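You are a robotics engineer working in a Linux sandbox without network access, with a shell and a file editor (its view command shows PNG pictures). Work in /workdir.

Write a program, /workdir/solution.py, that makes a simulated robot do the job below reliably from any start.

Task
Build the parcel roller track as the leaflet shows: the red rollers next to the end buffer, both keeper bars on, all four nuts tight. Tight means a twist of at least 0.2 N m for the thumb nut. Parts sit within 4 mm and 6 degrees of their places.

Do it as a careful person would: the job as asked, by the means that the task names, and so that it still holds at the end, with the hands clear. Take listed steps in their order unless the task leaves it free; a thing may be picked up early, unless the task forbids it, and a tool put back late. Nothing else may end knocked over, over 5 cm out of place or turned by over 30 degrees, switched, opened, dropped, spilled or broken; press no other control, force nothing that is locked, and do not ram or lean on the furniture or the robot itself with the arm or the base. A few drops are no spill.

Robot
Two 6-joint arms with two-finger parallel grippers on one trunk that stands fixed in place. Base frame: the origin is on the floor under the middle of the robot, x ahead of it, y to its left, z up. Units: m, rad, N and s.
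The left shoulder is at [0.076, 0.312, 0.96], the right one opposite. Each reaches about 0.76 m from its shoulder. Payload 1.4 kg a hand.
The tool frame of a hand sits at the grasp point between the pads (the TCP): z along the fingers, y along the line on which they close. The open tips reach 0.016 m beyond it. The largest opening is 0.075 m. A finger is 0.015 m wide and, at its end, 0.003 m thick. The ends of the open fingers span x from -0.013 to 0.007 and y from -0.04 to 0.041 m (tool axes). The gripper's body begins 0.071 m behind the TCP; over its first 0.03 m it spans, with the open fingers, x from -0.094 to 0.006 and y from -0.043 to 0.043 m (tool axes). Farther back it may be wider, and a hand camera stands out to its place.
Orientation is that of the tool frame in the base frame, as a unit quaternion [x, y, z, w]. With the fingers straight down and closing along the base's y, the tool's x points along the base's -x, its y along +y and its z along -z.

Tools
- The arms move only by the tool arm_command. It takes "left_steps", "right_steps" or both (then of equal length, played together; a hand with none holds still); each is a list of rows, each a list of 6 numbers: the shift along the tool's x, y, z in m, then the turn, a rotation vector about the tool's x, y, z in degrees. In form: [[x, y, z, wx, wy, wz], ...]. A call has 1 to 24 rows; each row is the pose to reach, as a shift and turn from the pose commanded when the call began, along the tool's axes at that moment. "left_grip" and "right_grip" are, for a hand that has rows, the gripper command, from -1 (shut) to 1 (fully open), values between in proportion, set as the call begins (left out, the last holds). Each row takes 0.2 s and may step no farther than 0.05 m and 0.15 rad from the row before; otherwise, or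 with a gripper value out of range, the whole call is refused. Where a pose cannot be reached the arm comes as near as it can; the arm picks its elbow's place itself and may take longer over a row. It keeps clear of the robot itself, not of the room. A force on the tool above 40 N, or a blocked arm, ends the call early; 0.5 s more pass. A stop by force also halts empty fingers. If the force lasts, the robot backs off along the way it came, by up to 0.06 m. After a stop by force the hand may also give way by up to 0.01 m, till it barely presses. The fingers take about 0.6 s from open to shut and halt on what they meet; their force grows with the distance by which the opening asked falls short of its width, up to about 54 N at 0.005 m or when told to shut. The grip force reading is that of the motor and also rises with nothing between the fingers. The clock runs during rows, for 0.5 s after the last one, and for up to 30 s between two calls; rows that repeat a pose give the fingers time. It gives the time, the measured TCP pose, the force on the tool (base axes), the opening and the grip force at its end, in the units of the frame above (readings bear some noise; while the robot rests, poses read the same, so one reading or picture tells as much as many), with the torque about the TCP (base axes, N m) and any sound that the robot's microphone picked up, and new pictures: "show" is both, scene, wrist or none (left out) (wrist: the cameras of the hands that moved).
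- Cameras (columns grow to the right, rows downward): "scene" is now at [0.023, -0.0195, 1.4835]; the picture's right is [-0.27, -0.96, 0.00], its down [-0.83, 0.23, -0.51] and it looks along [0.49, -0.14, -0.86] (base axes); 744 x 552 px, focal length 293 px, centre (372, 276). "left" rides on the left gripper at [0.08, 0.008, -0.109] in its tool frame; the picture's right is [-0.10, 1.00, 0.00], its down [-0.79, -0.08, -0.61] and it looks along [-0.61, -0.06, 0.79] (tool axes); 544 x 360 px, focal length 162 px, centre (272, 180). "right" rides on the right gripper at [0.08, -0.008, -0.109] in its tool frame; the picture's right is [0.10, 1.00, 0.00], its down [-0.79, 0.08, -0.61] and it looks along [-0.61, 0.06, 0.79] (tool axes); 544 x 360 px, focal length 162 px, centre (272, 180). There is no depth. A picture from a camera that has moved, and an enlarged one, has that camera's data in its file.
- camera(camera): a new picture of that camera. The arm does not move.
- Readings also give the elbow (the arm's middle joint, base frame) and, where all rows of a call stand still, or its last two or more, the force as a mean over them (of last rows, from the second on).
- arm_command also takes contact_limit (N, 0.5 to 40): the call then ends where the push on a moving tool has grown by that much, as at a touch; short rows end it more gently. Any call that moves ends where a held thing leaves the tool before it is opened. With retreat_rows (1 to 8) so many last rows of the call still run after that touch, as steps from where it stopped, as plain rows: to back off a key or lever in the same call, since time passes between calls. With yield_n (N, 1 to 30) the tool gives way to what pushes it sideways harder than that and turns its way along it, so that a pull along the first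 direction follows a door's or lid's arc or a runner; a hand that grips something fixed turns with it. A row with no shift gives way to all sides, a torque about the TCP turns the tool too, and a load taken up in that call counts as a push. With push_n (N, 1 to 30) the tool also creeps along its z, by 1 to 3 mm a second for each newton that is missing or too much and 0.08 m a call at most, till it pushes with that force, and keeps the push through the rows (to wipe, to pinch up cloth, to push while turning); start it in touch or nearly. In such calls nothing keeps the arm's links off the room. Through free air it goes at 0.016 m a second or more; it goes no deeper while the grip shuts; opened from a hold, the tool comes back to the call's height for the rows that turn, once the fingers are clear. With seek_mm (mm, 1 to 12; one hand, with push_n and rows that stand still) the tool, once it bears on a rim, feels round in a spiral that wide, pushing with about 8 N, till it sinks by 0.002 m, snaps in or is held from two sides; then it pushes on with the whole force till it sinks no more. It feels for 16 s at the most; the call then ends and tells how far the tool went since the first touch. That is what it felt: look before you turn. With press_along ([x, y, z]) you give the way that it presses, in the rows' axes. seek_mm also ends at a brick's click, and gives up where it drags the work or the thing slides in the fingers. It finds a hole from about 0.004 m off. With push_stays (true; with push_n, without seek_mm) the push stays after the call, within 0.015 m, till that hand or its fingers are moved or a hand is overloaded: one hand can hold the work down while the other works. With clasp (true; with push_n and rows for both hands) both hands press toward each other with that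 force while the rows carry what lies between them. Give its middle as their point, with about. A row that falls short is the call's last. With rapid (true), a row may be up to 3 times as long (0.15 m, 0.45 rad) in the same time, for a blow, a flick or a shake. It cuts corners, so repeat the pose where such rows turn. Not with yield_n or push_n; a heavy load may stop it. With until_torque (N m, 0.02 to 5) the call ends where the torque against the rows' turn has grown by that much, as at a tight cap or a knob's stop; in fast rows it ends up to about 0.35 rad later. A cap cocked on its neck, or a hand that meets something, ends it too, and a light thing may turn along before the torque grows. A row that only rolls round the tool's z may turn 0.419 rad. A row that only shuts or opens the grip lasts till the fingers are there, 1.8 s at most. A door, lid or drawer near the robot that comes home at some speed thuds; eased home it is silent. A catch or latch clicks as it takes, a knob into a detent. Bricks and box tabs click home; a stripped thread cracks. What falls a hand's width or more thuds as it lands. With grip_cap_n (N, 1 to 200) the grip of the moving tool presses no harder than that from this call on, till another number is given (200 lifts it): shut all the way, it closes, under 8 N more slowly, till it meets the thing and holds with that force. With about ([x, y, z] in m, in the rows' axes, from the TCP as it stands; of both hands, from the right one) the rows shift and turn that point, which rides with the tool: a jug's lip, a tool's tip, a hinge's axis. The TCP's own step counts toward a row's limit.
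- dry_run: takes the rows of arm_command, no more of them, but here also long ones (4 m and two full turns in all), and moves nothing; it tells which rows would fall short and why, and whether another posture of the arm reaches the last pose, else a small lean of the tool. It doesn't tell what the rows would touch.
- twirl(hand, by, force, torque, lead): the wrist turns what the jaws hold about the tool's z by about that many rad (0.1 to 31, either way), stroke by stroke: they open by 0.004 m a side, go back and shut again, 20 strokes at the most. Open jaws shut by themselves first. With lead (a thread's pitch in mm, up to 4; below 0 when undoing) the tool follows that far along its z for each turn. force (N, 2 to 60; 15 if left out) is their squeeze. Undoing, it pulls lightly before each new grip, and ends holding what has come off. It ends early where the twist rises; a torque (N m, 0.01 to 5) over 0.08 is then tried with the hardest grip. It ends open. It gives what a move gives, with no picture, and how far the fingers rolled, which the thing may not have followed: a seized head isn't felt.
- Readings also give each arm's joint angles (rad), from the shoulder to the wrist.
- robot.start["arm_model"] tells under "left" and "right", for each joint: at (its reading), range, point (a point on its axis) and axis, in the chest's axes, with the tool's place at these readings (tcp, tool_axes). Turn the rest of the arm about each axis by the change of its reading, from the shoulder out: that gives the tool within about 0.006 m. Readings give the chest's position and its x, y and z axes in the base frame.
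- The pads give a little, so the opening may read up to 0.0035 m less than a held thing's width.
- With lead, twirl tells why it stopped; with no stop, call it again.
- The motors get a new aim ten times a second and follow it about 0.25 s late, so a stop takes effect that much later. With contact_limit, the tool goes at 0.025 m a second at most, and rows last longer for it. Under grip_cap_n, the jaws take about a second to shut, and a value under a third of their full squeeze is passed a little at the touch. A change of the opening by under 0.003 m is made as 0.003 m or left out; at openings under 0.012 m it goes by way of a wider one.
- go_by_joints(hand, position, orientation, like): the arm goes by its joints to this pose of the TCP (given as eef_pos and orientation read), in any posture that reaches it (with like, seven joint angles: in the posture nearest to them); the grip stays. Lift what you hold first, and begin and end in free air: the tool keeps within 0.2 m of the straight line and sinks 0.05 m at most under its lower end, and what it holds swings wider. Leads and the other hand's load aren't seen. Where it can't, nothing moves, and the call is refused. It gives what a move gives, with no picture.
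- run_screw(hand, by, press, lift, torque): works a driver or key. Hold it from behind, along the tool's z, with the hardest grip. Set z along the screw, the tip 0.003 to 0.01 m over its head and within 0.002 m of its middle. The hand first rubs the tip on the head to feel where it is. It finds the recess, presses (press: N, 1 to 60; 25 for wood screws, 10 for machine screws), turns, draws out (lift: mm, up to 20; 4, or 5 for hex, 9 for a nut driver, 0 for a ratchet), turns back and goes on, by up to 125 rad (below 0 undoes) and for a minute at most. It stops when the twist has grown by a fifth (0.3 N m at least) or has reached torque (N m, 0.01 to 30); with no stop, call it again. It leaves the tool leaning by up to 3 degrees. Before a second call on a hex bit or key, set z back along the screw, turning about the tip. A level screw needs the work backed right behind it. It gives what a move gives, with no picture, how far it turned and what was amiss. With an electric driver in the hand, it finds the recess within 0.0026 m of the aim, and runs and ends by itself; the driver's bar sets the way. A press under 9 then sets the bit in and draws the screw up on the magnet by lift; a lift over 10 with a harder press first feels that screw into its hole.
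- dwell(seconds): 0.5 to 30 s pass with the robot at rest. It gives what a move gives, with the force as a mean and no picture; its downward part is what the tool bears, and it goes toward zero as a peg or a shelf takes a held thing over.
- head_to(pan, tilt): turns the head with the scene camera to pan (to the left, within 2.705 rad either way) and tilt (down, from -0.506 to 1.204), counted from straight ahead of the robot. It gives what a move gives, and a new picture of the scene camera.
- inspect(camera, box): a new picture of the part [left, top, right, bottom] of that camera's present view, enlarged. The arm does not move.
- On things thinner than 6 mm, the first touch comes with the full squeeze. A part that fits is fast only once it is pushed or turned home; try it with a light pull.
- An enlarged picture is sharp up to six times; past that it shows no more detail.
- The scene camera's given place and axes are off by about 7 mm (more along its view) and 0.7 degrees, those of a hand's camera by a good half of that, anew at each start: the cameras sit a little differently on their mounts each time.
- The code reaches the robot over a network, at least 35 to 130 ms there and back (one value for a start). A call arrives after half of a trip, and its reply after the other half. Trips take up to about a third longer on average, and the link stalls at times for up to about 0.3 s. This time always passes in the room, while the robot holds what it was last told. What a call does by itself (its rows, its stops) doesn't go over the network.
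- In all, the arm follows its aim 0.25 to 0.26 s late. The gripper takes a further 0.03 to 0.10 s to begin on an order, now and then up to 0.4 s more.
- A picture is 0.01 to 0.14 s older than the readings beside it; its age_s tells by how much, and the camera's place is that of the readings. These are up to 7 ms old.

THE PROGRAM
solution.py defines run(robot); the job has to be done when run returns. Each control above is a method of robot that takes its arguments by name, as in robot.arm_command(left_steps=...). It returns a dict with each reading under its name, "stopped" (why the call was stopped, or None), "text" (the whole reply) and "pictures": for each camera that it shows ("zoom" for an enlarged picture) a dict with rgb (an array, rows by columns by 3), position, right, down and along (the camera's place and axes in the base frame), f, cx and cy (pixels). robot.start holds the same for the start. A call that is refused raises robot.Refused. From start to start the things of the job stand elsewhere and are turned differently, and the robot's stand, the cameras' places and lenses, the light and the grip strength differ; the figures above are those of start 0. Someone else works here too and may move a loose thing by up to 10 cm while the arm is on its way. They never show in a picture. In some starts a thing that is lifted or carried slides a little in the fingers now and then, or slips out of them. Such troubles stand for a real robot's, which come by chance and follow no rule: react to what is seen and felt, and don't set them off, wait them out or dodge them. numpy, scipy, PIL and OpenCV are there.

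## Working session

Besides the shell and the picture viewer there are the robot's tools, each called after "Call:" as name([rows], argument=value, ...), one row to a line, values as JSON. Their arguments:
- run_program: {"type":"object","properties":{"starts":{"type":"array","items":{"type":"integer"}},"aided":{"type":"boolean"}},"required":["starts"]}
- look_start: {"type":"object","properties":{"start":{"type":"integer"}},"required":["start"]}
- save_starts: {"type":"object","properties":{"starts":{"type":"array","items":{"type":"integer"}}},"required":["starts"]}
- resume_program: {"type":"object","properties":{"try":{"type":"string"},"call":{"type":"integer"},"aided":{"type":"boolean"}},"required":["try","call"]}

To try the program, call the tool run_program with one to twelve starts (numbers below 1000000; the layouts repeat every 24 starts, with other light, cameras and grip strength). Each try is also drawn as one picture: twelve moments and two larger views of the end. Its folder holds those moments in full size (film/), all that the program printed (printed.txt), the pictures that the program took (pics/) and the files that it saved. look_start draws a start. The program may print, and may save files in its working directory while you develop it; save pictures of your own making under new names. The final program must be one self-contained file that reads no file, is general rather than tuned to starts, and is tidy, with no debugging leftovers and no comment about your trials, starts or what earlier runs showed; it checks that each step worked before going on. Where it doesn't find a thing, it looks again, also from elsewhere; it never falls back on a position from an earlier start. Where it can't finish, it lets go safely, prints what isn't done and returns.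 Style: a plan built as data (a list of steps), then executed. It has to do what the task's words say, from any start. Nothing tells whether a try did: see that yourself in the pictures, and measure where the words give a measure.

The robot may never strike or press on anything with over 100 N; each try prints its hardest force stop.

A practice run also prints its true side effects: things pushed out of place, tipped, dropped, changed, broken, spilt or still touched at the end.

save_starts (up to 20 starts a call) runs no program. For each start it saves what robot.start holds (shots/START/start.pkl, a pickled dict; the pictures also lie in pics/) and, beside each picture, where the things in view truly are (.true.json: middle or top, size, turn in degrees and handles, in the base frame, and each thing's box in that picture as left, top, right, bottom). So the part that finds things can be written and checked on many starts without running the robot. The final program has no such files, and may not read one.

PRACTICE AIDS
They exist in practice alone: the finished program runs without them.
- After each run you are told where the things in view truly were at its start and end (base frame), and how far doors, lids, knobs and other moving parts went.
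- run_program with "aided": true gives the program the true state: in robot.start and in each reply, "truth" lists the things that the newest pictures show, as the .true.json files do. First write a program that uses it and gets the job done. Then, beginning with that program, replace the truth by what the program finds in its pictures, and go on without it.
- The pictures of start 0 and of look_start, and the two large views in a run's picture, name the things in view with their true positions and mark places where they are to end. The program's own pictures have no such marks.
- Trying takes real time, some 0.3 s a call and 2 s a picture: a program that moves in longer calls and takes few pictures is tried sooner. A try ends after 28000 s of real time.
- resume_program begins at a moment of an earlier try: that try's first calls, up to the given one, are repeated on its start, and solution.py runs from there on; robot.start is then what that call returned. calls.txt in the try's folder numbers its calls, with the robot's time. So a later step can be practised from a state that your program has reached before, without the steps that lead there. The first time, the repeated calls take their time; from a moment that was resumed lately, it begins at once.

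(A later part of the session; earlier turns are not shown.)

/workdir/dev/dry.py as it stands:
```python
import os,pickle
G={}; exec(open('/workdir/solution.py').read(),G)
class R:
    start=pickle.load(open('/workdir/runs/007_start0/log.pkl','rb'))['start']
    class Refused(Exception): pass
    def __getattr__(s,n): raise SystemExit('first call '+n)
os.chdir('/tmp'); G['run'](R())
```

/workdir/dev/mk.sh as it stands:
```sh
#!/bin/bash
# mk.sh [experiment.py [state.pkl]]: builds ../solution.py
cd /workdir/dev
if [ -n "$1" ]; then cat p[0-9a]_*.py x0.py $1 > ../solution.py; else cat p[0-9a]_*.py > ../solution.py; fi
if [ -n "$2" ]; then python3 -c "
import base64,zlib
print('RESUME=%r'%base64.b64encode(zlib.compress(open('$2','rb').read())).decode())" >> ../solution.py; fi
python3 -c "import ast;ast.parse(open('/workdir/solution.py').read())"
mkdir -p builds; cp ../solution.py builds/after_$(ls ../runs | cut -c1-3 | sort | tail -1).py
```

```bash
cd /workdir/dev; export OMP_NUM_THREADS=1 OPENBLAS_NUM_THREADS=1; ./mk.sh e0.py; cat e0.py; cat x0.py; cat tr.sh; python3 dry.py | tail
```

```text
# ---- development aids
import pickle as _pk, base64 as _b64, zlib as _z, time as _time, traceback as _tb
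np.set_printoptions(precision=4,suppress=True,linewidth=170)
RESUME=None
U=np.r_[[1000]*3,[180/np.pi]*3]
def fmt(g): return ' '.join('%5.1f'%v for v in g*U[:len(g)])
def light(r):
    r=dict(r); r['pictures']={k:{a:b for a,b in v.items() if a!='rgb'} for k,v in r.get('pictures',{}).items()}; return r
class Logged:
    def __init__(s,robot):
        s._r=robot; s.start=robot.start; s.Refused=robot.Refused; s.log=[]; s.state=None; s.base=0; s.t=0
        if RESUME:
            s.state=_pk.loads(_z.decompress(_b64.b64decode(RESUME))); s.now=robot.start; s.start=s.state['start']; s.base=s.state['call']
    def __getattr__(s,name):
        def f(**k):
            r=getattr(s._r,name)(**k); s.log.append(dict(name=name,args=k,reply=light(r))); s.t=r.get('time',s.t)
            if r.get('stopped'): T_('STOP',r['stopped'][:150])
            if r.get('sound') or 'thud' in r.get('text',''): T_('SOUND',r.get('sound'))
            return r
        return f
    def save(s): _pk.dump(dict(start=s._r.start,log=s.log),open('log.pkl','wb'))
_ROBOT=[None]; _TRACE=[None]
def T_(*a):
    r=_ROBOT[0]
    if _TRACE[0] is None: _TRACE[0]=open('trace.txt','w')
    print('%4d %6.1f'%(r.base+len(r.log),r.t),*a,file=_TRACE[0],flush=True)
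def plain(o): return {k:v for k,v in vars(o).items() if isinstance(v,(np.ndarray,int,float,bool,str,set,np.number,np.bool_))}
def state_of(j):
    r=j.body.robot; s=j.scene; nodes=[s.table]+j.hands+s.parts
    return dict(seats=1,start=light(r.start),call=r.base+len(r.log),reply=light(j.body.reply),greens=j.body.greens,hands=[(plain(h),h.camera.local,[f.local for f in h.fingers]) for h in j.hands],
        scene=plain(s),job=plain(j),table=s.table.local,eye=s.eye and s.eye.local,
        parts=[(p.kind,nodes.index(p.parent),p.local,{j.hands.index(h):G for h,G in p.grips.items()},p.origin and p.origin[0] in nodes and (nodes.index(p.origin[0]),p.origin[1]),plain(p)) for p in s.parts])
def mark(j,name):
    st=state_of(j); _pk.dump(st,open(f"state_{st['call']}.pkl",'wb')); T_('MARK',name)
def make(robot):
    _ROBOT[0]=robot; j=Job(robot); st=robot.state
    if st:
        s=j.scene; j.body.greens=st['greens']; j.body.reply=st['reply']; vars(s).update(st['scene']); vars(j).update(st['job']); s.table.local=st['table']; s.eye=None if st['eye'] is None else Thing('camera',st['eye'])
        for h,(v,c,fs) in zip(j.hands,st['hands']):
            vars(h).update(v); h.camera.local=c
            for f,l in zip(h.fingers,fs): f.local=l
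        s.parts=[Thing(p[0],np.eye(4)) for p in st['parts']]; nodes=[s.table]+j.hands+s.parts
        for t,(k,i,l,g,*more) in zip(s.parts,st['parts']):
            if more: vars(t).update(more[1]); t.origin=(nodes[more[0][0]],more[0][1]) if more[0] else None
            t.parent,t.local,t.grips=nodes[i],l,{j.hands[h]:G for h,G in g.items()}
            if 'seats' not in st and t.parent.kind in('frame','rack'):
                q=min(RACK_SEATS if t.parent.kind=='rack' else {'bar':BAR_SEATS,'nut':NUT_SEATS,'buffer':[BUFFER_SEAT]}.get(k,ROLLER_SEATS),key=lambda q:length((q-l)[:3,3]))
                if length((q-l)[:2,3])<0.007: t.seat=q@flat_pose((0,0,0),np.pi*(l[0,0]<0))
    return j
def _wrap(cls,name,before=None,after=None):
    old=getattr(cls,name)
    def new(s,*a,**k):
        b=before(s,*a,**k) if before else None
        r=old(s,*a,**k)
        if after: after(s,r,b,*a,**k)
        return r
    setattr(cls,name,new)
_wrap(Hand,'note',lambda s,reply:setattr(s,'force',np.array(reply[s.side+'_force'])))
def _where(p): return '%s(%s %.0f%s)'%(p.kind,' '.join('%.3f'%v for v in p.p),yaw_of(p.T)/DEG,' FALLEN %.0f'%(np.arccos(np.clip(p.T[2,2],-1,1))/DEG) if p.fallen else '')
_wrap(Scene,'look',lambda s,hands,*a,**k:({h:h.T for h in hands},{p:p.local for p in s.parts}),
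      lambda s,r,b,hands,*a,**k:T_('  look',' '.join(h.side[0]+'['+fmt(gap(b[0][h],h.T))+']' for h in hands),
            ' '.join('%s %d/%d%s'%(p.kind,p.seen,p.sought,'['+fmt(gap(b[1][p],p.local))+']' if length(gap(b[1][p],p.local)[:3])>0.0015 or p.grips else '') for p in s.parts
                     if p in b[1] and (p.grips or p.kind in('frame','rack','bar') or min(length(p.p-h.p) for h in hands)<0.06) and p.local is not b[1][p])))
_wrap(Scene,'survey',None,lambda s,r,b,*a,**k:T_('survey missing',s.missing(),' '.join(_where(p) for p in s.parts if p.parent is s.table),'| load',' '.join(p.kind[:3] for p in s.parts if p.parent is s.frame)))
_wrap(Worker,'take',lambda s,part,grasps,*a,**k:T_('take',_where(part),' '.join('%s tilt %.0f'%(h.side,np.arccos(-(part.T@G)[2,2])/DEG) for h,G in grasps.items())),
      lambda s,r,b,part,grasps,*a,**k:T_('  taken',' '.join('['+fmt(gap(G,part.grips[h]))+'] %.4f'%h.opening for h,G in grasps.items())))
_wrap(Worker,'misses',None,lambda s,r,b,part,seat:T_('  miss',' | '.join(fmt(h.p-T[:3,3])+' F '+str(h.force) for h,T in s.goals(part,s.scene.frame,seat,0.0).items())))
_wrap(Worker,'let_go',lambda s,part,holder,place=None,*a,**k:T_('  let go',part.kind,'' if place is None else ' '.join('['+fmt(gap(T,h.T))+'] F '+str(h.force) for h,T in s.goals(part,holder,place,0.0).items())))
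_wrap(Job,'twist',None,lambda s,r,b,hand,nut,torque:T_('  twist',r,hand.torque[2],'asked %.2f'%torque,'h %.1f'%((nut.local[2,3]-NUT_SEATS[0][2,3])/MM)))
_wrap(Job,'examine',None,lambda s,r,b,part:T_('  examined',_where(part),part.parent.kind))
_wrap(Job,'pull_needed',None,lambda s,r,b:T_('  pull needed',r))
_carry_out=carry_out
def carry_out(job,name,step,*a,**k):
    mark(job,name); return _carry_out(job,name,step,*a,**k)
_print=print
def print(*a,**k):
    import sys
    e=sys.exc_info()[1]
    if e is not None and not isinstance(e,Trouble) and 'file' not in k: _print(_tb.format_exc())
    _print(*a,**k)
_init=Trouble.__init__
def _tr(s,*a): _init(s,*a); T_('TROUBLE',*a)
Trouble.__init__=_tr
_wrap(Worker,'free_hands',lambda s:mark(s,'free hands'))
FIRST=LAST=None; RECOVER=False
def run(robot):
    global PLAN
    robot=Logged(robot)
    try:
        j=make(robot)
        if FIRST: PLAN=PLAN[[e[0] for e in PLAN].index(FIRST):]
        if LAST: PLAN=PLAN[:[e[0] for e in PLAN].index(LAST)+1]
        if RECOVER: PLAN=[('recover',lambda j:(j.free_hands(),j.find_parts()))]+PLAN
        work(j)
    finally:
        robot.save()
#!/bin/bash
# tr.sh RUN START [pattern]: the trace without the standing parts
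sed -E 's/ (frame|rack|bar|buffer|nut)\([-0-9. ]*\)//g' /workdir/runs/$(printf %03d $1)_start$2/trace.txt | grep -E "${3:-.}" | cut -c1-${W:-230}first call arm_command
```

Call:
run_program(starts=[40,41,64,65])

```text
start 40: the program ran to its end; ended at 1409 s after 799 calls; force stops 0; side effects: none; picture: runs/051_start40/film.png
truly, at the start (base frame, m): steel roller middle [0.567, 0.238, 0.765], turned -98.0 degrees; steel roller middle [0.561, 0.193, 0.765], turned -98.0 degrees; steel roller middle [0.549, 0.104, 0.765], turned -98.0 degrees; steel roller middle [0.679, -0.511, 0.765], turned -108.0 degrees; steel roller middle [0.651, -0.596, 0.765], turned -108.0 degrees; steel roller middle [0.637, -0.639, 0.765], turned -108.0 degrees; brake roller middle [0.555, 0.149, 0.765], turned -98.0 degrees; brake roller middle [0.665, -0.554, 0.765], turned -108.0 degrees; keeper bar middle [0.403, -0.21, 0.748], turned -89.0 degrees; keeper bar middle [0.473, -0.196, 0.748], turned -90.0 degrees; end buffer middle [0.735, -0.367, 0.765], turned 25.0 degrees; thumb nut middle [0.459, 0.037, 0.749], turned -18.0 degrees; thumb nut middle [0.386, 0.054, 0.749], turned -116.0 degrees; thumb nut middle [0.501, -0.511, 0.749], turned -149.0 degrees; thumb nut middle [0.487, -0.581, 0.749], turned 24.0 degrees; roller rest middle [0.557, 0.17, 0.754], turned -98.0 degrees
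truly, at the end (base frame, m): steel roller middle [0.462, -0.039, 0.78], turned -90.0 degrees; steel roller middle [0.462, 0.006, 0.78], turned -90.0 degrees; steel roller middle [0.462, -0.084, 0.78], turned -90.0 degrees; steel roller middle [0.461, -0.174, 0.78], turned -90.0 degrees; steel roller middle [0.462, -0.218, 0.78], turned -90.0 degrees; steel roller middle [0.462, -0.129, 0.78], turned -90.0 degrees; brake roller middle [0.462, -0.309, 0.78], turned -90.0 degrees; brake roller middle [0.462, -0.264, 0.78], turned -90.0 degrees; keeper bar middle [0.535, -0.151, 0.793], turned -90.0 degrees; keeper bar middle [0.385, -0.15, 0.793], turned -90.0 degrees; end buffer middle [0.46, -0.366, 0.795], turned 90.0 degrees; thumb nut middle [0.536, 0.036, 0.81], turned -62.0 degrees; thumb nut middle [0.386, 0.036, 0.81], turned -172.0 degrees; thumb nut middle [0.385, -0.338, 0.81], turned 177.0 degrees; thumb nut middle [0.535, -0.338, 0.81], turned 6.0 degrees; pen tray middle [0.07, 0.586, 0.854], turned -44.0 degrees
thumb nut 4 on and tight: the nut is not where it was (4 of 67 edge points)
The track is built.

start 41: the program ran to its end; ended at 1352 s after 716 calls; force stops 0; side effects: none; picture: runs/051_start41/film.png
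truly, at the start (base frame, m): steel roller middle [0.63, 0.209, 0.765], turned -56.0 degrees; steel roller middle [0.655, 0.171, 0.765], turned -56.0 degrees; steel roller middle [0.705, 0.096, 0.765], turned -56.0 degrees; steel roller middle [0.517, -0.486, 0.765], turned -108.0 degrees; steel roller middle [0.49, -0.571, 0.765], turned -108.0 degrees; steel roller middle [0.476, -0.614, 0.765], turned -108.0 degrees; brake roller middle [0.68, 0.134, 0.765], turned -56.0 degrees; brake roller middle [0.504, -0.529, 0.765], turned -108.0 degrees; keeper bar middle [0.362, -0.181, 0.748], turned -88.0 degrees; keeper bar middle [0.42, -0.211, 0.748], turned -91.0 degrees; end buffer middle [0.668, -0.446, 0.765], turned 175.0 degrees; thumb nut middle [0.37, 0.056, 0.749], turned -82.0 degrees; thumb nut middle [0.482, 0.083, 0.749], turned -172.0 degrees; thumb nut middle [0.352, -0.426, 0.749], turned 99.0 degrees; thumb nut middle [0.359, -0.517, 0.749], turned -2.0 degrees; pen tray middle [0.02, 0.586, 0.854], turned -44.0 degrees
truly, at the end (base frame, m): steel roller middle [0.452, -0.132, 0.78], turned -90.0 degrees; steel roller middle [0.452, -0.087, 0.78], turned -90.0 degrees; steel roller middle [0.451, -0.042, 0.78], turned -90.0 degrees; steel roller middle [0.453, -0.267, 0.78], turned -90.0 degrees; steel roller middle [0.452, -0.177, 0.78], turned -90.0 degrees; steel roller middle [0.453, -0.221, 0.78], turned -89.0 degrees; brake roller middle [0.454, -0.356, 0.78], turned -89.0 degrees; brake roller middle [0.454, -0.312, 0.78], turned -90.0 degrees; keeper bar middle [0.527, -0.199, 0.793], turned -90.0 degrees; keeper bar middle [0.376, -0.2, 0.793], turned -90.0 degrees; end buffer middle [0.453, -0.414, 0.795], turned 91.0 degrees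; thumb nut middle [0.375, -0.012, 0.81], turned -138.0 degrees; thumb nut middle [0.525, -0.011, 0.81], turned 131.0 degrees; thumb nut middle [0.528, -0.385, 0.81], turned 50.0 degrees; thumb nut middle [0.378, -0.386, 0.81], turned -36.0 degrees; roller rest middle [0.495, -0.548, 0.754], turned -107.0 degrees
The track is built.

start 64: the program ran to its end; ended at 1442 s after 754 calls; force stops 0; side effects: none; picture: runs/051_start64/film.png
truly, at the start (base frame, m): steel roller middle [0.567, 0.238, 0.765], turned -98.0 degrees; steel roller middle [0.561, 0.193, 0.765], turned -98.0 degrees; steel roller middle [0.549, 0.104, 0.765], turned -98.0 degrees; steel roller middle [0.679, -0.511, 0.765], turned -108.0 degrees; steel roller middle [0.651, -0.596, 0.765], turned -108.0 degrees; steel roller middle [0.637, -0.639, 0.765], turned -108.0 degrees; brake roller middle [0.555, 0.149, 0.765], turned -98.0 degrees; brake roller middle [0.665, -0.554, 0.765], turned -108.0 degrees; keeper bar middle [0.403, -0.21, 0.748], turned -89.0 degrees; keeper bar middle [0.473, -0.196, 0.748], turned -90.0 degrees; end buffer middle [0.735, -0.367, 0.765], turned 25.0 degrees; thumb nut middle [0.459, 0.037, 0.749], turned -18.0 degrees; thumb nut middle [0.386, 0.054, 0.749], turned -116.0 degrees; thumb nut middle [0.501, -0.511, 0.749], turned -149.0 degrees; thumb nut middle [0.487, -0.581, 0.749], turned 24.0 degrees; roller rest middle [0.557, 0.17, 0.754], turned -98.0 degrees
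truly, at the end (base frame, m): steel roller middle [0.462, -0.022, 0.78], turned -90.0 degrees; steel roller middle [0.462, 0.023, 0.78], turned -90.0 degrees; steel roller middle [0.462, -0.067, 0.78], turned -90.0 degrees; steel roller middle [0.461, -0.157, 0.78], turned -90.0 degrees; steel roller middle [0.461, -0.202, 0.78], turned -90.0 degrees; steel roller middle [0.462, -0.112, 0.78], turned -90.0 degrees; brake roller middle [0.461, -0.292, 0.78], turned -90.0 degrees; brake roller middle [0.461, -0.246, 0.78], turned -90.0 degrees; keeper bar middle [0.535, -0.134, 0.793], turned -90.0 degrees; keeper bar middle [0.384, -0.133, 0.793], turned -90.0 degrees; end buffer middle [0.459, -0.349, 0.795], turned 90.0 degrees; thumb nut middle [0.536, 0.053, 0.81], turned -47.0 degrees; thumb nut middle [0.386, 0.053, 0.81], turned -175.0 degrees; thumb nut middle [0.384, -0.321, 0.81], turned -171.0 degrees; thumb nut middle [0.534, -0.321, 0.81], turned 1.0 degrees; pen tray middle [0.07, 0.586, 0.854], turned -44.0 degrees
steel roller into slot 6: the steel is not where it was (28 of 73 edge points)
The track is built.

start 65: the program ran to its end; ended at 1324 s after 688 calls; force stops 0; side effects: none; picture: runs/051_start65/film.png
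truly, at the start (base frame, m): steel roller middle [0.63, 0.209, 0.765], turned -56.0 degrees; steel roller middle [0.655, 0.171, 0.765], turned -56.0 degrees; steel roller middle [0.705, 0.096, 0.765], turned -56.0 degrees; steel roller middle [0.517, -0.486, 0.765], turned -108.0 degrees; steel roller middle [0.49, -0.571, 0.765], turned -108.0 degrees; steel roller middle [0.476, -0.614, 0.765], turned -108.0 degrees; brake roller middle [0.68, 0.134, 0.765], turned -56.0 degrees; brake roller middle [0.504, -0.529, 0.765], turned -108.0 degrees; keeper bar middle [0.362, -0.181, 0.748], turned -88.0 degrees; keeper bar middle [0.42, -0.211, 0.748], turned -91.0 degrees; end buffer middle [0.668, -0.446, 0.765], turned 175.0 degrees; thumb nut middle [0.37, 0.056, 0.749], turned -82.0 degrees; thumb nut middle [0.482, 0.083, 0.749], turned -172.0 degrees; thumb nut middle [0.352, -0.426, 0.749], turned 99.0 degrees; thumb nut middle [0.359, -0.517, 0.749], turned -2.0 degrees; pen tray middle [0.02, 0.586, 0.854], turned -44.0 degrees
truly, at the end (base frame, m): steel roller middle [0.456, -0.13, 0.78], turned -89.0 degrees; steel roller middle [0.455, -0.086, 0.78], turned -89.0 degrees; steel roller middle [0.455, -0.04, 0.78], turned -89.0 degrees; steel roller middle [0.458, -0.265, 0.78], turned -89.0 degrees; steel roller middle [0.457, -0.175, 0.78], turned -89.0 degrees; steel roller middle [0.457, -0.22, 0.78], turned -89.0 degrees; brake roller middle [0.459, -0.355, 0.78], turned -89.0 degrees; brake roller middle [0.458, -0.31, 0.78], turned -89.0 degrees; keeper bar middle [0.531, -0.198, 0.793], turned -89.0 degrees; keeper bar middle [0.38, -0.198, 0.793], turned -89.0 degrees; end buffer middle [0.458, -0.413, 0.795], turned 91.0 degrees;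 thumb nut middle [0.379, -0.012, 0.81], turned -145.0 degrees; thumb nut middle [0.529, -0.01, 0.81], turned 127.0 degrees; thumb nut middle [0.383, -0.386, 0.81], turned 64.0 degrees; thumb nut middle [0.533, -0.384, 0.81], turned -30.0 degrees; pen tray middle [0.02, 0.586, 0.854], turned -44.0 degrees
The track is built.
```

View /workdir/runs/051_start64/film.png

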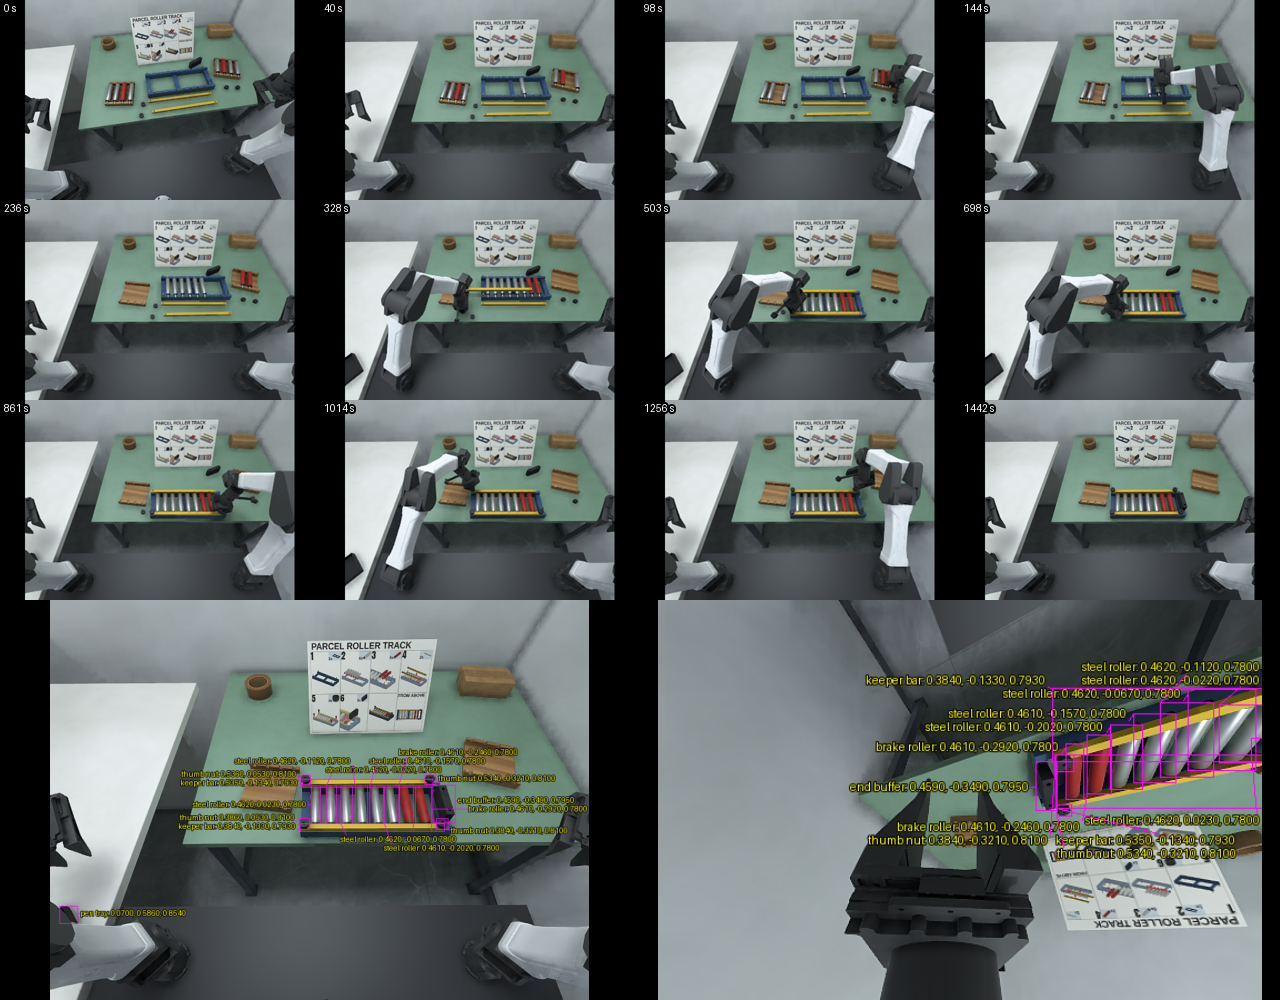

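```bash
cd /workdir/dev; W=260 ./tr.sh 51 64 | head -40; echo ....; for s in 40 41 64 65; do echo == $s; W=200 ./tr.sh 51 $s 'TROUBLE|pull needed|twist True|SOUND|STOP' | grep -v "torque against" | head -30; done
```

```text
   0    0.0 MARK find the parts
   3    3.1 survey missing [] | load 
   3    3.1 MARK steel roller into slot 6
   3    3.1 take steel(0.679 -0.610 0.763 -109) right tilt 45
   6   12.0   look r[ 23.8 -16.2  -1.0   0.6  -1.3   1.4] frame 73/76[  0.8  -1.5  -0.0   0.0   0.0   0.4] rack 153/174 bar 0/0 bar 0/0
   8   14.6   look r[ -0.8  -0.0   0.0   0.2   0.1   0.5] frame 107/157 rack 129/162 steel 44/71 bar 0/0 bar 0/0
  14   21.4   taken [ -0.0   0.7   1.0   0.0  -0.2  -0.2] 0.0269
  17   26.5   look r[ -0.3  -1.4   1.1  -1.1   0.3   0.2] frame 328/406 rack 42/59 steel 26/46[  1.9  -0.7   6.1  -0.2   5.2  -0.2] bar 490/490[  1.2  -1.2   0.0  -0.0  -0.0  -0.1] bar 0/0
  22   32.5   let go steel [  2.2   0.2   2.5   0.0  -0.6  -0.1] F [-1.9 -0.4  1.3]
  25   34.7   look r[  0.2  -0.3  -1.1  -0.1  -0.1   0.0] frame 335/417 rack 39/55 bar 279/279 bar 0/0
  25   34.7 TROUBLE the steel is not where it was (28 of 73 edge points)
  25   34.7 MARK free hands
  29   40.0 survey missing [] | load ste
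  31   46.7   look r[  0.3   0.0   2.1   0.0  -0.3  -0.1] frame 549/627 rack 90/132 bar 0/0 bar 0/0
  31   46.7   examined steel(0.610 -0.278 0.779 -90) frame
  31   46.7 MARK red rollers to the buffer's end
  31   46.7 take red(0.576 0.136 0.763 -97) left tilt 45
  35   60.9   look l[ 18.3 -13.7   8.8  -0.4  -2.9  -0.4] frame 328/359 rack 62/62 bar 0/0 bar 0/0
  37   62.8   look l[ -1.1  -0.3   1.1   0.0  -0.0   0.0] frame 200/246 rack 149/188 red 129/157 bar 0/0 bar 0/0
  39   66.0   taken [ -0.0  -1.7  -0.6   0.1   0.2  -0.0] 0.0271
  42   70.2   look l[  3.3   2.0  -1.9   0.4   0.2   0.0] frame 256/331 rack 62/85 red 81/110[ -1.5   0.4   2.4  -0.3  -0.0  -0.3] bar 0/0 bar 0/0
  47   75.8   let go red [  2.3  -2.0   5.8  -0.3  -0.7  -0.4] F [0.5 1.  0.1]
  50   78.2   look l[ -0.5  -0.9  -0.7   0.1   0.1  -0.2] frame 306/403 rack 111/120 red 128/143 bar 0/0 bar 0/0
  50   78.2 take red(0.609 -0.053 0.778 -90) right tilt 45
  53   88.7   look r[ -1.0  -1.1  -2.9  -0.2   0.2   0.1] frame 312/444 rack 23/90 red 75/93 bar 77/77 bar 0/0
  55   91.7   taken [  0.0   0.9  -1.6  -0.1  -0.4  -0.0] 0.0271
  58   98.3   look r[  1.1   1.0   0.4   0.4   0.0   0.1] frame 88/129 rack 135/181 red 38/70 red 45/78[ -0.4   0.3  -1.3  -0.1   1.0  -0.1] bar 0/0 bar 0/0
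  63  104.2   let go red [  0.6  -0.1   2.0  -0.1   0.1   0.1] F [-0.6 -1.3  1.1]
  66  106.6   look r[ -0.1   0.1  -1.2  -0.0  -0.1  -0.1] frame 62/70 rack 198/279 red 85/121 bar 0/0 bar 0/0
  66  106.6 MARK steel roller into slot 4
  66  106.6 take steel(0.664 -0.652 0.763 -108) right tilt 45
  68  109.8   look r[  0.4   0.3   1.4  -0.1  -0.3   0.1] frame 24/26 rack 177/225
  71  113.6   taken [ -0.1   0.1   1.0  -0.7  -0.0   0.1] 0.0269
  74  119.3   look r[ -0.4  -0.4  -0.1  -0.1   0.6   0.2] frame 322/427 steel 32/53[  1.4   0.6   6.2   0.3   6.1   0.3] bar 374/374 bar 0/0
  79  125.1   let go steel [  2.5   1.2   3.9   0.3  -0.6  -0.1] F [-2.3 -1.1  3.2]
  82  127.7   look r[ -0.2  -0.4  -0.9  -0.0  -0.6  -0.1] frame 332/445 bar 19/19 bar 0/0
  82  127.7 MARK steel roller into slot 5
  82  127.7 take steel(0.707 -0.524 0.763 -108) right tilt 45
  84  133.6   look r[ -0.2  -0.8   1.8  -0.1   0.2  -0.0] frame 154/206 rack 115/155 steel 116/147 bar 0/0
  89  139.1   taken [  0.1   1.6   1.3   0.2  -0.0   0.1] 0.0269
....
== 40
 182  253.3   pull needed [-0.125  0.05   0.   ]
 270  362.5   pull needed [-0.13  0.05  0.  ]
 409  635.2 STOP stopped in row 14 (left hand): the torque grew by the amount asked; the commanded pose is now the measured one
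 423  648.4   twist True 0.58 asked 0.48 h 1.0
 505  845.4 STOP stopped in row 17 (right hand): the torque grew by the amount asked; the commanded pose is now the measured one
 521  860.7 STOP stopped in row 3 (right hand): the torque grew by the amount asked; the commanded pose is now the measured one
 531  869.1   twist True 0.53 asked 0.49 h -0.9
 648 1101.4 STOP stopped in row 8 (left hand): the torque grew by the amount asked; the commanded pose is now the measured one
 660 1112.2   twist True 0.57 asked 0.49 h 1.2
 665 1121.4 TROUBLE the nut is not where it was (4 of 67 edge points)
 761 1353.4 STOP stopped in row 16 (right hand): the torque grew by the amount asked; the commanded pose is now the measured one
 771 1364.0   twist True 0.54 asked 0.48 h 0.2
== 41
 171  241.1   pull needed [-0.08  0.    0.  ]
 225  323.7   pull needed [-0.085  0.     0.   ]
 366  602.9 STOP stopped in row 15 (left hand): the torque grew by the amount asked; the commanded pose is now the measured one
 377  614.6   twist True 0.53 asked 0.48 h 1.0
 453  817.6 STOP stopped in row 16 (right hand): the torque grew by the amount asked; the commanded pose is now the measured one
 466  831.4 STOP stopped in row 3 (right hand): the torque grew by the amount asked; the commanded pose is now the measured one
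 474  838.8   twist True 0.5 asked 0.48 h 0.1
 577 1078.1 STOP stopped in row 11 (left hand): the torque grew by the amount asked; the commanded pose is now the measured one
 589 1090.8   twist True 0.57 asked 0.48 h 0.1
 676 1296.5 STOP stopped in row 17 (right hand): the torque grew by the amount asked; the commanded pose is now the measured one
 690 1310.8   twist True 0.52 asked 0.50 h 0.2
== 64
  25   34.7 TROUBLE the steel is not where it was (28 of 73 edge points)
 194  280.9   pull needed [-0.125  0.055  0.   ]
 270  380.4   pull needed [-0.13   0.065  0.   ]
 419  710.7 STOP stopped in row 15 (left hand): the torque grew by the amount asked; the commanded pose is now the measured one
 432  723.6   twist True 0.53 asked 0.47 h 0.9
 516  921.5 STOP stopped in row 16 (right hand): the torque grew by the amount asked; the commanded pose is now the measured one
 526  932.7   twist True 0.59 asked 0.47 h -0.8
 627 1168.6 STOP stopped in row 16 (left hand): the torque grew by the amount asked; the commanded pose is now the measured one
 636 1178.5   twist True 0.55 asked 0.45 h 0.3
 715 1384.4 STOP stopped in row 13 (right hand): the torque grew by the amount asked; the commanded pose is now the measured one
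 725 1394.5   twist True 0.49 asked 0.47 h 0.5
== 65
 158  234.4   pull needed [-0.08  0.    0.  ]
 215  320.3   pull needed [-0.085  0.     0.   ]
 339  585.4 STOP stopped in row 15 (left hand): the torque grew by the amount asked; the commanded pose is now the measured one
 351  597.8   twist True 0.48 asked 0.47 h 0.8
 428  807.4 STOP stopped in row 16 (right hand): the torque grew by the amount asked; the commanded pose is now the measured one
 441  820.8   twist True 0.61 asked 0.48 h -0.3
 550 1052.4 STOP stopped in row 6 (left hand): the torque grew by the amount asked; the commanded pose is now the measured one
 564 1065.3 STOP stopped in row 2 (left hand): the torque grew by the amount asked; the commanded pose is now the measured one
 571 1072.3   twist True 0.63 asked 0.48 h 0.0
 651 1270.4 STOP stopped in row 15 (right hand): the torque grew by the amount asked; the commanded pose is now the measured one
 660 1280.2   twist True 0.55 asked 0.48 h 0.3
```

```bash
cd /workdir/dev; grep -E "take nut|survey|TROUBLE|examined" ../runs/051_start40/trace.txt | cut -c1-330; ls ../runs/051_start40/pics | awk -F_ '$1>=660 && $1<=672'
```

```text
   3    3.0 survey missing [] frame(0.585 -0.213 0.740 -90) rack(0.660 -0.577 0.740 -108) rack(0.555 0.170 0.740 -97) bar(0.473 -0.198 0.748 90) bar(0.403 -0.212 0.748 91) buffer(0.735 -0.368 0.765 -154) nut(0.502 -0.514 0.749 131) nut(0.489 -0.584 0.749 129) nut(0.457 0.035 0.749 1) nut(0.384 0.052 0.749 0) | load 
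 202  278.6 take nut(0.458 0.035 0.749 1) left tilt 10
 222  303.9 take nut(0.385 0.051 0.749 0) left tilt 0
 320  423.8 take nut(0.398 0.159 0.749 0) left tilt 10
 425  650.5 take nut(0.504 -0.514 0.749 131) right tilt 10
 533  871.2 take nut(0.419 0.100 0.749 1) left tilt 35
 662 1114.1 take nut(0.491 -0.584 0.749 129) right tilt 20
 665 1121.4 TROUBLE the nut is not where it was (4 of 67 edge points)
 669 1126.1 survey missing [] frame(0.460 -0.167 0.740 -90) rack(0.645 -0.572 0.740 -108) rack(0.549 0.171 0.740 -97) buffer(0.736 -0.368 0.765 -154) nut(0.524 -0.519 0.749 -0) | load ste red ste ste ste ste red ste bar bar nut nut nut
 672 1134.3   examined nut(0.524 -0.518 0.749 -0) table
 672 1134.3 take nut(0.524 -0.518 0.749 -0) right tilt 10
 799 1408.6 survey missing [] frame(0.460 -0.167 0.740 -90) rack(0.645 -0.572 0.740 -108) rack(0.549 0.171 0.740 -97) | load ste red ste ste ste ste red ste bar bar nut nut nut buf nut
669_left.json
669_left.png
```

```bash
cd /workdir/dev; export OMP_NUM_THREADS=1 OPENBLAS_NUM_THREADS=1; (ERR=1 MOVE=1 timeout 560 python3 sim.py "range(24,44)" > /tmp/s1.txt 2>&1 &) ; ERR=1 MOVE=1 timeout 560 python3 sim.py "range(44,64)" > /tmp/s2.txt 2>&1; sleep 5; cut -c1-200 /tmp/s1.txt /tmp/s2.txt
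```

```text
24 0.532 -0.082 rollers 10 shove(0.42,0.29) bar 0:0,0:0 n bar 0:-20,0:-10 pull -55,0 bar 0:-20,0:-20 bar 0:-35,0:0 n l10/180 n r10/180 n l30/140 n r20/180 buffer 28:0 | 24s tight:  
25 0.520 -0.168 rollers 10 bar 0:-10,0:0 pull -60,0 bar 0:-20,0:-20 bar 0:-35,0:0 shove(0.46,-0.44) n l10/180 n r10/180 n l35/120 n r10/180 buffer -28:-0 | 20s tight:  
26 0.527 -0.204 rollers 10 bar 0:-35,0:0 bar 0:-20,0:0 pull -80,0 bar 0:-20,0:-20 bar 0:-35,0:-20 shove(0.34,-0.47) n l10/180 n r10/180 n l35/115 n r10/180 buffer 40:-20 | 26s tight:  
27 0.529 -0.191 rollers 9 shove(0.41,0.17) bar 0:-35,0:0 bar 0:-10,0:0 pull -65,0 bar 0:-20,0:-20 bar 0:-35,0:-20 n l10/180 n r10/180 n l35/125 n r10/180 buffer 48:-20 | 19s tight: thumb3=14 thumb4=14
28 0.585 -0.036 rollers 10 bar 0:-35,0:-35 bar 0:0,0:0 pull -90,0 bar 0:-20,0:-20 bar 0:-35,0:-35 shove(0.48,-0.30) n l10/180 n r10/180 n l35/155 n r30/155 buffer 40:-0 | 24s tight: thumb3=13 thumb4=1
       end buffer : right hand hits nut -0.0
29 0.535 -0.095 rollers 10 bar 0:0,0:0 bar 0:0,0:0 pull -55,0 bar 0:-20,0:-20 bar 0:-35,0:-10 shove(0.37,-0.38) n l10/180 n r10/180 n l30/140 n r20/180 buffer 24:0 | 19s tight:  
30 0.533 -0.198 rollers 9 shove(0.37,0.09) bar 0:-35,0:0 bar 0:-20,0:-10 pull -80,0 bar 0:-20,0:-20 bar 0:-35,0:-20 n l10/180 n r10/180 n l35/115 n r10/180 buffer -28:10 | 17s tight: red r=6 
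31 0.553 -0.059 rollers 10 bar 0:0,0:0 bar 0:0,0:0 pull -65,0 bar 0:-20,0:-20 bar 0:-35,0:-35 shove(0.40,-0.30) n l10/180 n r10/180 n l35/150 n r20/180 buffer 36:-0 | 21s tight:  
32 0.537 -0.129 rollers 10 bar 0:-20,0:0 bar 0:0,0:0 pull -60,0 bar 0:-20,0:-20 bar 0:-35,0:-20 shove(0.40,-0.46) n l10/180 n r10/180 n l35/130 n r20/180 buffer -32:-20 | 26s tight:  
33 0.537 -0.002 rollers 10 shove(0.38,-0.27) bar 0:0,0:-10 n bar 8:0,-8:0 pull -60,0 bar 0:-20,0:-20 bar 0:-35,0:-35 n l10/180 n r10/180 n l30/155 n r30/150 buffer -24:-50 buffer 0:0 | 26s tight: end 
34 0.546 -0.162 rollers 10 bar 0:-35,0:0 n n bar 0:-20,0:0 pull -90,0 bar 0:-20,0:-20 bar 0:-35,0:-20 shove(0.54,0.08) n l10/180 n r10/180 n l35/125 n r20/180 buffer -44:-20 | 26s tight:  
35 0.534 0.004 rollers 10 n bar 0:0,0:0 pull -45,0 bar 0:-20,0:-20 bar 0:-35,-0:-35 shove(0.42,0.26) n l10/180 n r10/180 n l30/160 n r35/155 buffer 48:-10 | 20s tight: thumb4=14 end b=14 
36 0.532 -0.005 rollers 10 shove(0.34,0.38) bar 0:-10,0:0 pull -50,0 bar 0:-20,0:-20 bar 0:-20,0:-35 n l10/180 n r10/180 n l20/180 n r30/155 buffer 32:0 | 17s tight: end b=14 
37 0.540 -0.203 rollers 10 bar 0:-35,0:0 n bar 0:-20,0:0 pull -85,0 bar 0:-20,0:-20 bar 0:-35,0:-20 shove(0.39,0.14) n l10/180 n r10/180 n l35/120 n r10/180 buffer 36:-10 | 28s tight:  
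       red roller into slot 8 : right hand hits frame -0.3
38 0.527 -0.047 rollers 10 bar 0:0,0:0 bar 0:-10,0:0 pull -50,0 bar 0:-20,0:-20 bar 0:-35,0:-30 shove(0.43,0.29) n l10/180 n r10/180 n l35/155 n r10/180 buffer 32:-0 | 20s tight: thumb4=14 end b=14 
39 0.536 -0.187 rollers 9 shove(0.33,-0.50) bar 0:-35,0:0 bar 0:-20,0:0 pull -80,0 bar 0:-20,0:-20 bar 0:-35,0:-20 n l10/180 n r10/180 n l35/120 n r10/180 buffer 36:-20 | 18s tight:  
40 0.541 0.006 rollers 10 bar 0:0,0:0 bar 0:0,0:0 pull -65,0 bar 0:-20,0:-20 bar 0:-20,0:-35 shove(0.44,-0.29) n l10/180 n r10/180 n l20/180 n r30/150 buffer 36:0 | 18s tight: end b=13 
41 0.581 -0.190 rollers 10 bar 0:-35,0:0 bar 8:-35,-8:0 pull -115,0 bar 0:-25,0:-20 bar 0:-35,0:-10 shove(0.47,-0.48) n l10/180 n r10/180 n l35/120 n r20/180 buffer -56:-20 | 23s tight: end b=10 
42 0.533 -0.014 rollers 10 shove(0.54,0.25) bar 0:0,0:0 bar 0:-10,0:0 pull -45,0 bar 0:-20,0:-20 bar 0:-35,0:-35 n l10/180 n r10/180 n l30/155 n r30/155 buffer -40:0 | 20s tight:  
43 0.521 -0.215 rollers 10 bar 0:-35,0:0 bar 0:-20,0:0 pull -70,0 bar 0:-20,0:-10 bar 0:-35,-0:-10 shove(0.41,-0.50) n l10/180 n r10/180 n l35/115 n r10/180 buffer -32:-0 | 22s tight:  
44 0.528 -0.123 rollers 9 bar 0:-20,0:0 bar 0:0,0:0 pull -55,0 bar 0:-20,0:-20 bar 0:-35,0:-20 shove(0.48,-0.43) n l10/180 n r10/180 n l35/135 n r20/180 buffer -24:-0 | 19s tight: red r=14 
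45 0.536 -0.037 rollers 10 shove(0.38,-0.40) n bar 0:0,0:0 bar 8:0,-8:0 pull -55,0 bar 0:-20,0:-20 bar 0:-30,0:-35 n l10/180 n r10/180 n l20/160 n r20/160 buffer 44:-0 | 22s tight: end b=8 
46 0.553 -0.155 rollers 10 bar 0:-35,0:0 bar 0:-10,0:0 pull -75,0 bar 0:-20,0:-20 bar 0:-35,0:-10 shove(0.37,-0.47) n l10/180 n r10/180 n l35/130 n r20/180 buffer 40:-0 | 22s tight: thumb4=11 end b=11
47 0.543 -0.108 rollers 10 bar -0:-20,0:0 bar 0:0,0:0 pull -65,0 bar 0:-20,0:-20 bar 0:-35,0:-20 shove(0.56,0.14) n l10/180 n r10/180 n l35/135 n r20/180 buffer -28:-0 | 21s tight:  
48 0.538 -0.097 rollers 10 shove(0.37,0.15) bar 0:-20,0:0 n bar 0:0,0:0 pull -60,0 bar 0:-20,0:-20 bar 0:-35,0:-20 n l10/180 n r10/180 n l35/140 n r20/180 buffer -28:-0 | 23s tight: end b=12 
49 0.538 -0.126 rollers 10 bar 0:-20,0:0 n bar 0:0,0:0 pull -55,0 bar 0:-20,0:-20 bar 0:-35,0:-20 shove(0.57,0.13) n l10/180 n r10/180 n l35/135 n r20/180 buffer 28:0 | 20s tight:  
50 0.545 -0.089 rollers 10 bar 0:-20,0:0 bar 0:0,0:0 pull -70,0 bar 0:-20,0:-20 bar 0:-35,0:-20 shove(0.37,-0.43) n l10/180 n r10/180 n l35/150 n r20/180 buffer -40:-0 | 19s tight: end b=7 
51 0.562 -0.159 rollers 10 shove(0.36,0.22) n bar 0:-35,0:0 bar 0:-20,0:0 pull -105,0 bar 0:-20,0:-20 bar 0:-35,0:0 n l10/180 n r10/180 n l35/125 n r10/180 buffer -44:-0 | 25s tight:  
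52 0.537 -0.095 rollers 9 n n bar 0:0,0:0 pull -60,0 bar 0:-20,0:-20 bar 0:-35,0:-20 shove(0.35,-0.47) n l10/180 n r10/180 n l35/140 n r10/180 buffer -40:-0 | 16s tight: red r=6 end b=12 
53 0.542 -0.141 rollers 10 bar 0:-35,0:0 n bar 0:-35,0:0 pull -75,0 bar 0:-20,0:-20 bar 0:-35,0:-20 shove(0.44,-0.52) n l10/180 n r10/180 n l35/125 n r10/180 buffer 40:-0 | 26s tight:  
54 0.536 -0.201 rollers 9 shove(0.43,0.16) bar 0:-35,0:0 bar 0:-20,0:0 pull -85,0 bar 0:-20,0:-20 bar 0:-35,0:-20 n l10/180 n r10/180 n l35/120 n r10/180 buffer -44:-20 | 24s tight: red r=9 steel4=3 
55 0.546 -0.168 rollers 9 bar 0:-35,0:0 bar 0:-20,0:0 pull -85,0 bar 0:-20,0:-20 bar 0:-35,0:-20 shove(0.39,-0.56) n l10/180 n r10/180 n l35/130 n r10/180 buffer -40:-0 | 17s tight:  
56 0.521 0.015 rollers 10 bar 0:0,0:0 pull -40,0 bar 0:-20,0:-20 bar 0:-35,0:-35 shove(0.45,0.44) n l10/180 n r10/180 n l10/180 n r30/150 buffer -32:-20 | 16s tight: end b=11 
57 0.534 -0.018 rollers 10 shove(0.33,0.26) bar 0:0,0:0 bar 0:0,0:0 pull -55,0 bar 0:-20,0:-20 bar 0:-30,0:-35 n l10/180 n r10/180 n l20/165 n r30/155 buffer 32:0 | 20s tight: end b=9 
58 0.546 -0.162 rollers 10 bar 0:-35,0:0 bar 0:-10,0:-10 pull -80,0 bar 0:-20,0:-20 bar 0:-35,0:-20 shove(0.35,-0.33) n l10/180 n r10/180 n l35/130 n n r10/180 buffer -36:-0 | 28s tight:  
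59 0.545 -0.192 rollers 10 bar 0:-35,0:0 n bar 0:-20,0:0 pull -85,0 bar 0:-20,0:-20 bar 0:-35,0:-20 shove(0.46,-0.59) n l10/180 n r10/180 n l35/120 n r10/180 buffer 36:-20 | 28s tight: steel4=10 
60 0.521 -0.207 rollers 10 shove(0.52,0.05) bar 0:-35,0:0 bar 0:-35,0:0 pull -75,0 bar 0:-20,0:-20 bar 0:-35,0:-20 n l10/180 n r10/180 n l35/115 n r10/180 buffer 40:-20 | 18s tight:  
61 0.543 -0.059 rollers 10 bar 0:0,0:0 bar 0:-20,0:0 pull -60,0 bar 0:-20,0:-20 bar 0:-35,0:-20 shove(0.50,0.22) n l10/180 n r10/180 n l35/145 n r20/175 buffer -48:-0 | 20s tight: thumb4=14 end b=14 
62 0.542 -0.033 rollers 10 bar 0:0,0:0 n bar 0:0,0:0 pull -60,0 bar 0:-20,0:-20 bar 0:-35,0:-35 shove(0.39,0.35) n l10/180 n r10/180 n l30/150 n r20/155 buffer 32:0 | 21s tight:  
       end buffer : right hand hits nut -1.2
63 0.550 -0.173 rollers 10 shove(0.39,0.17) n bar 0:-35,0:0 n bar 0:-10,0:0 pull -75,0 bar 0:-20,0:-20 bar 0:-35,0:-20 n l10/180 n r10/180 n l35/120 n r20/180 buffer 40:0 | 27s tight:  
```

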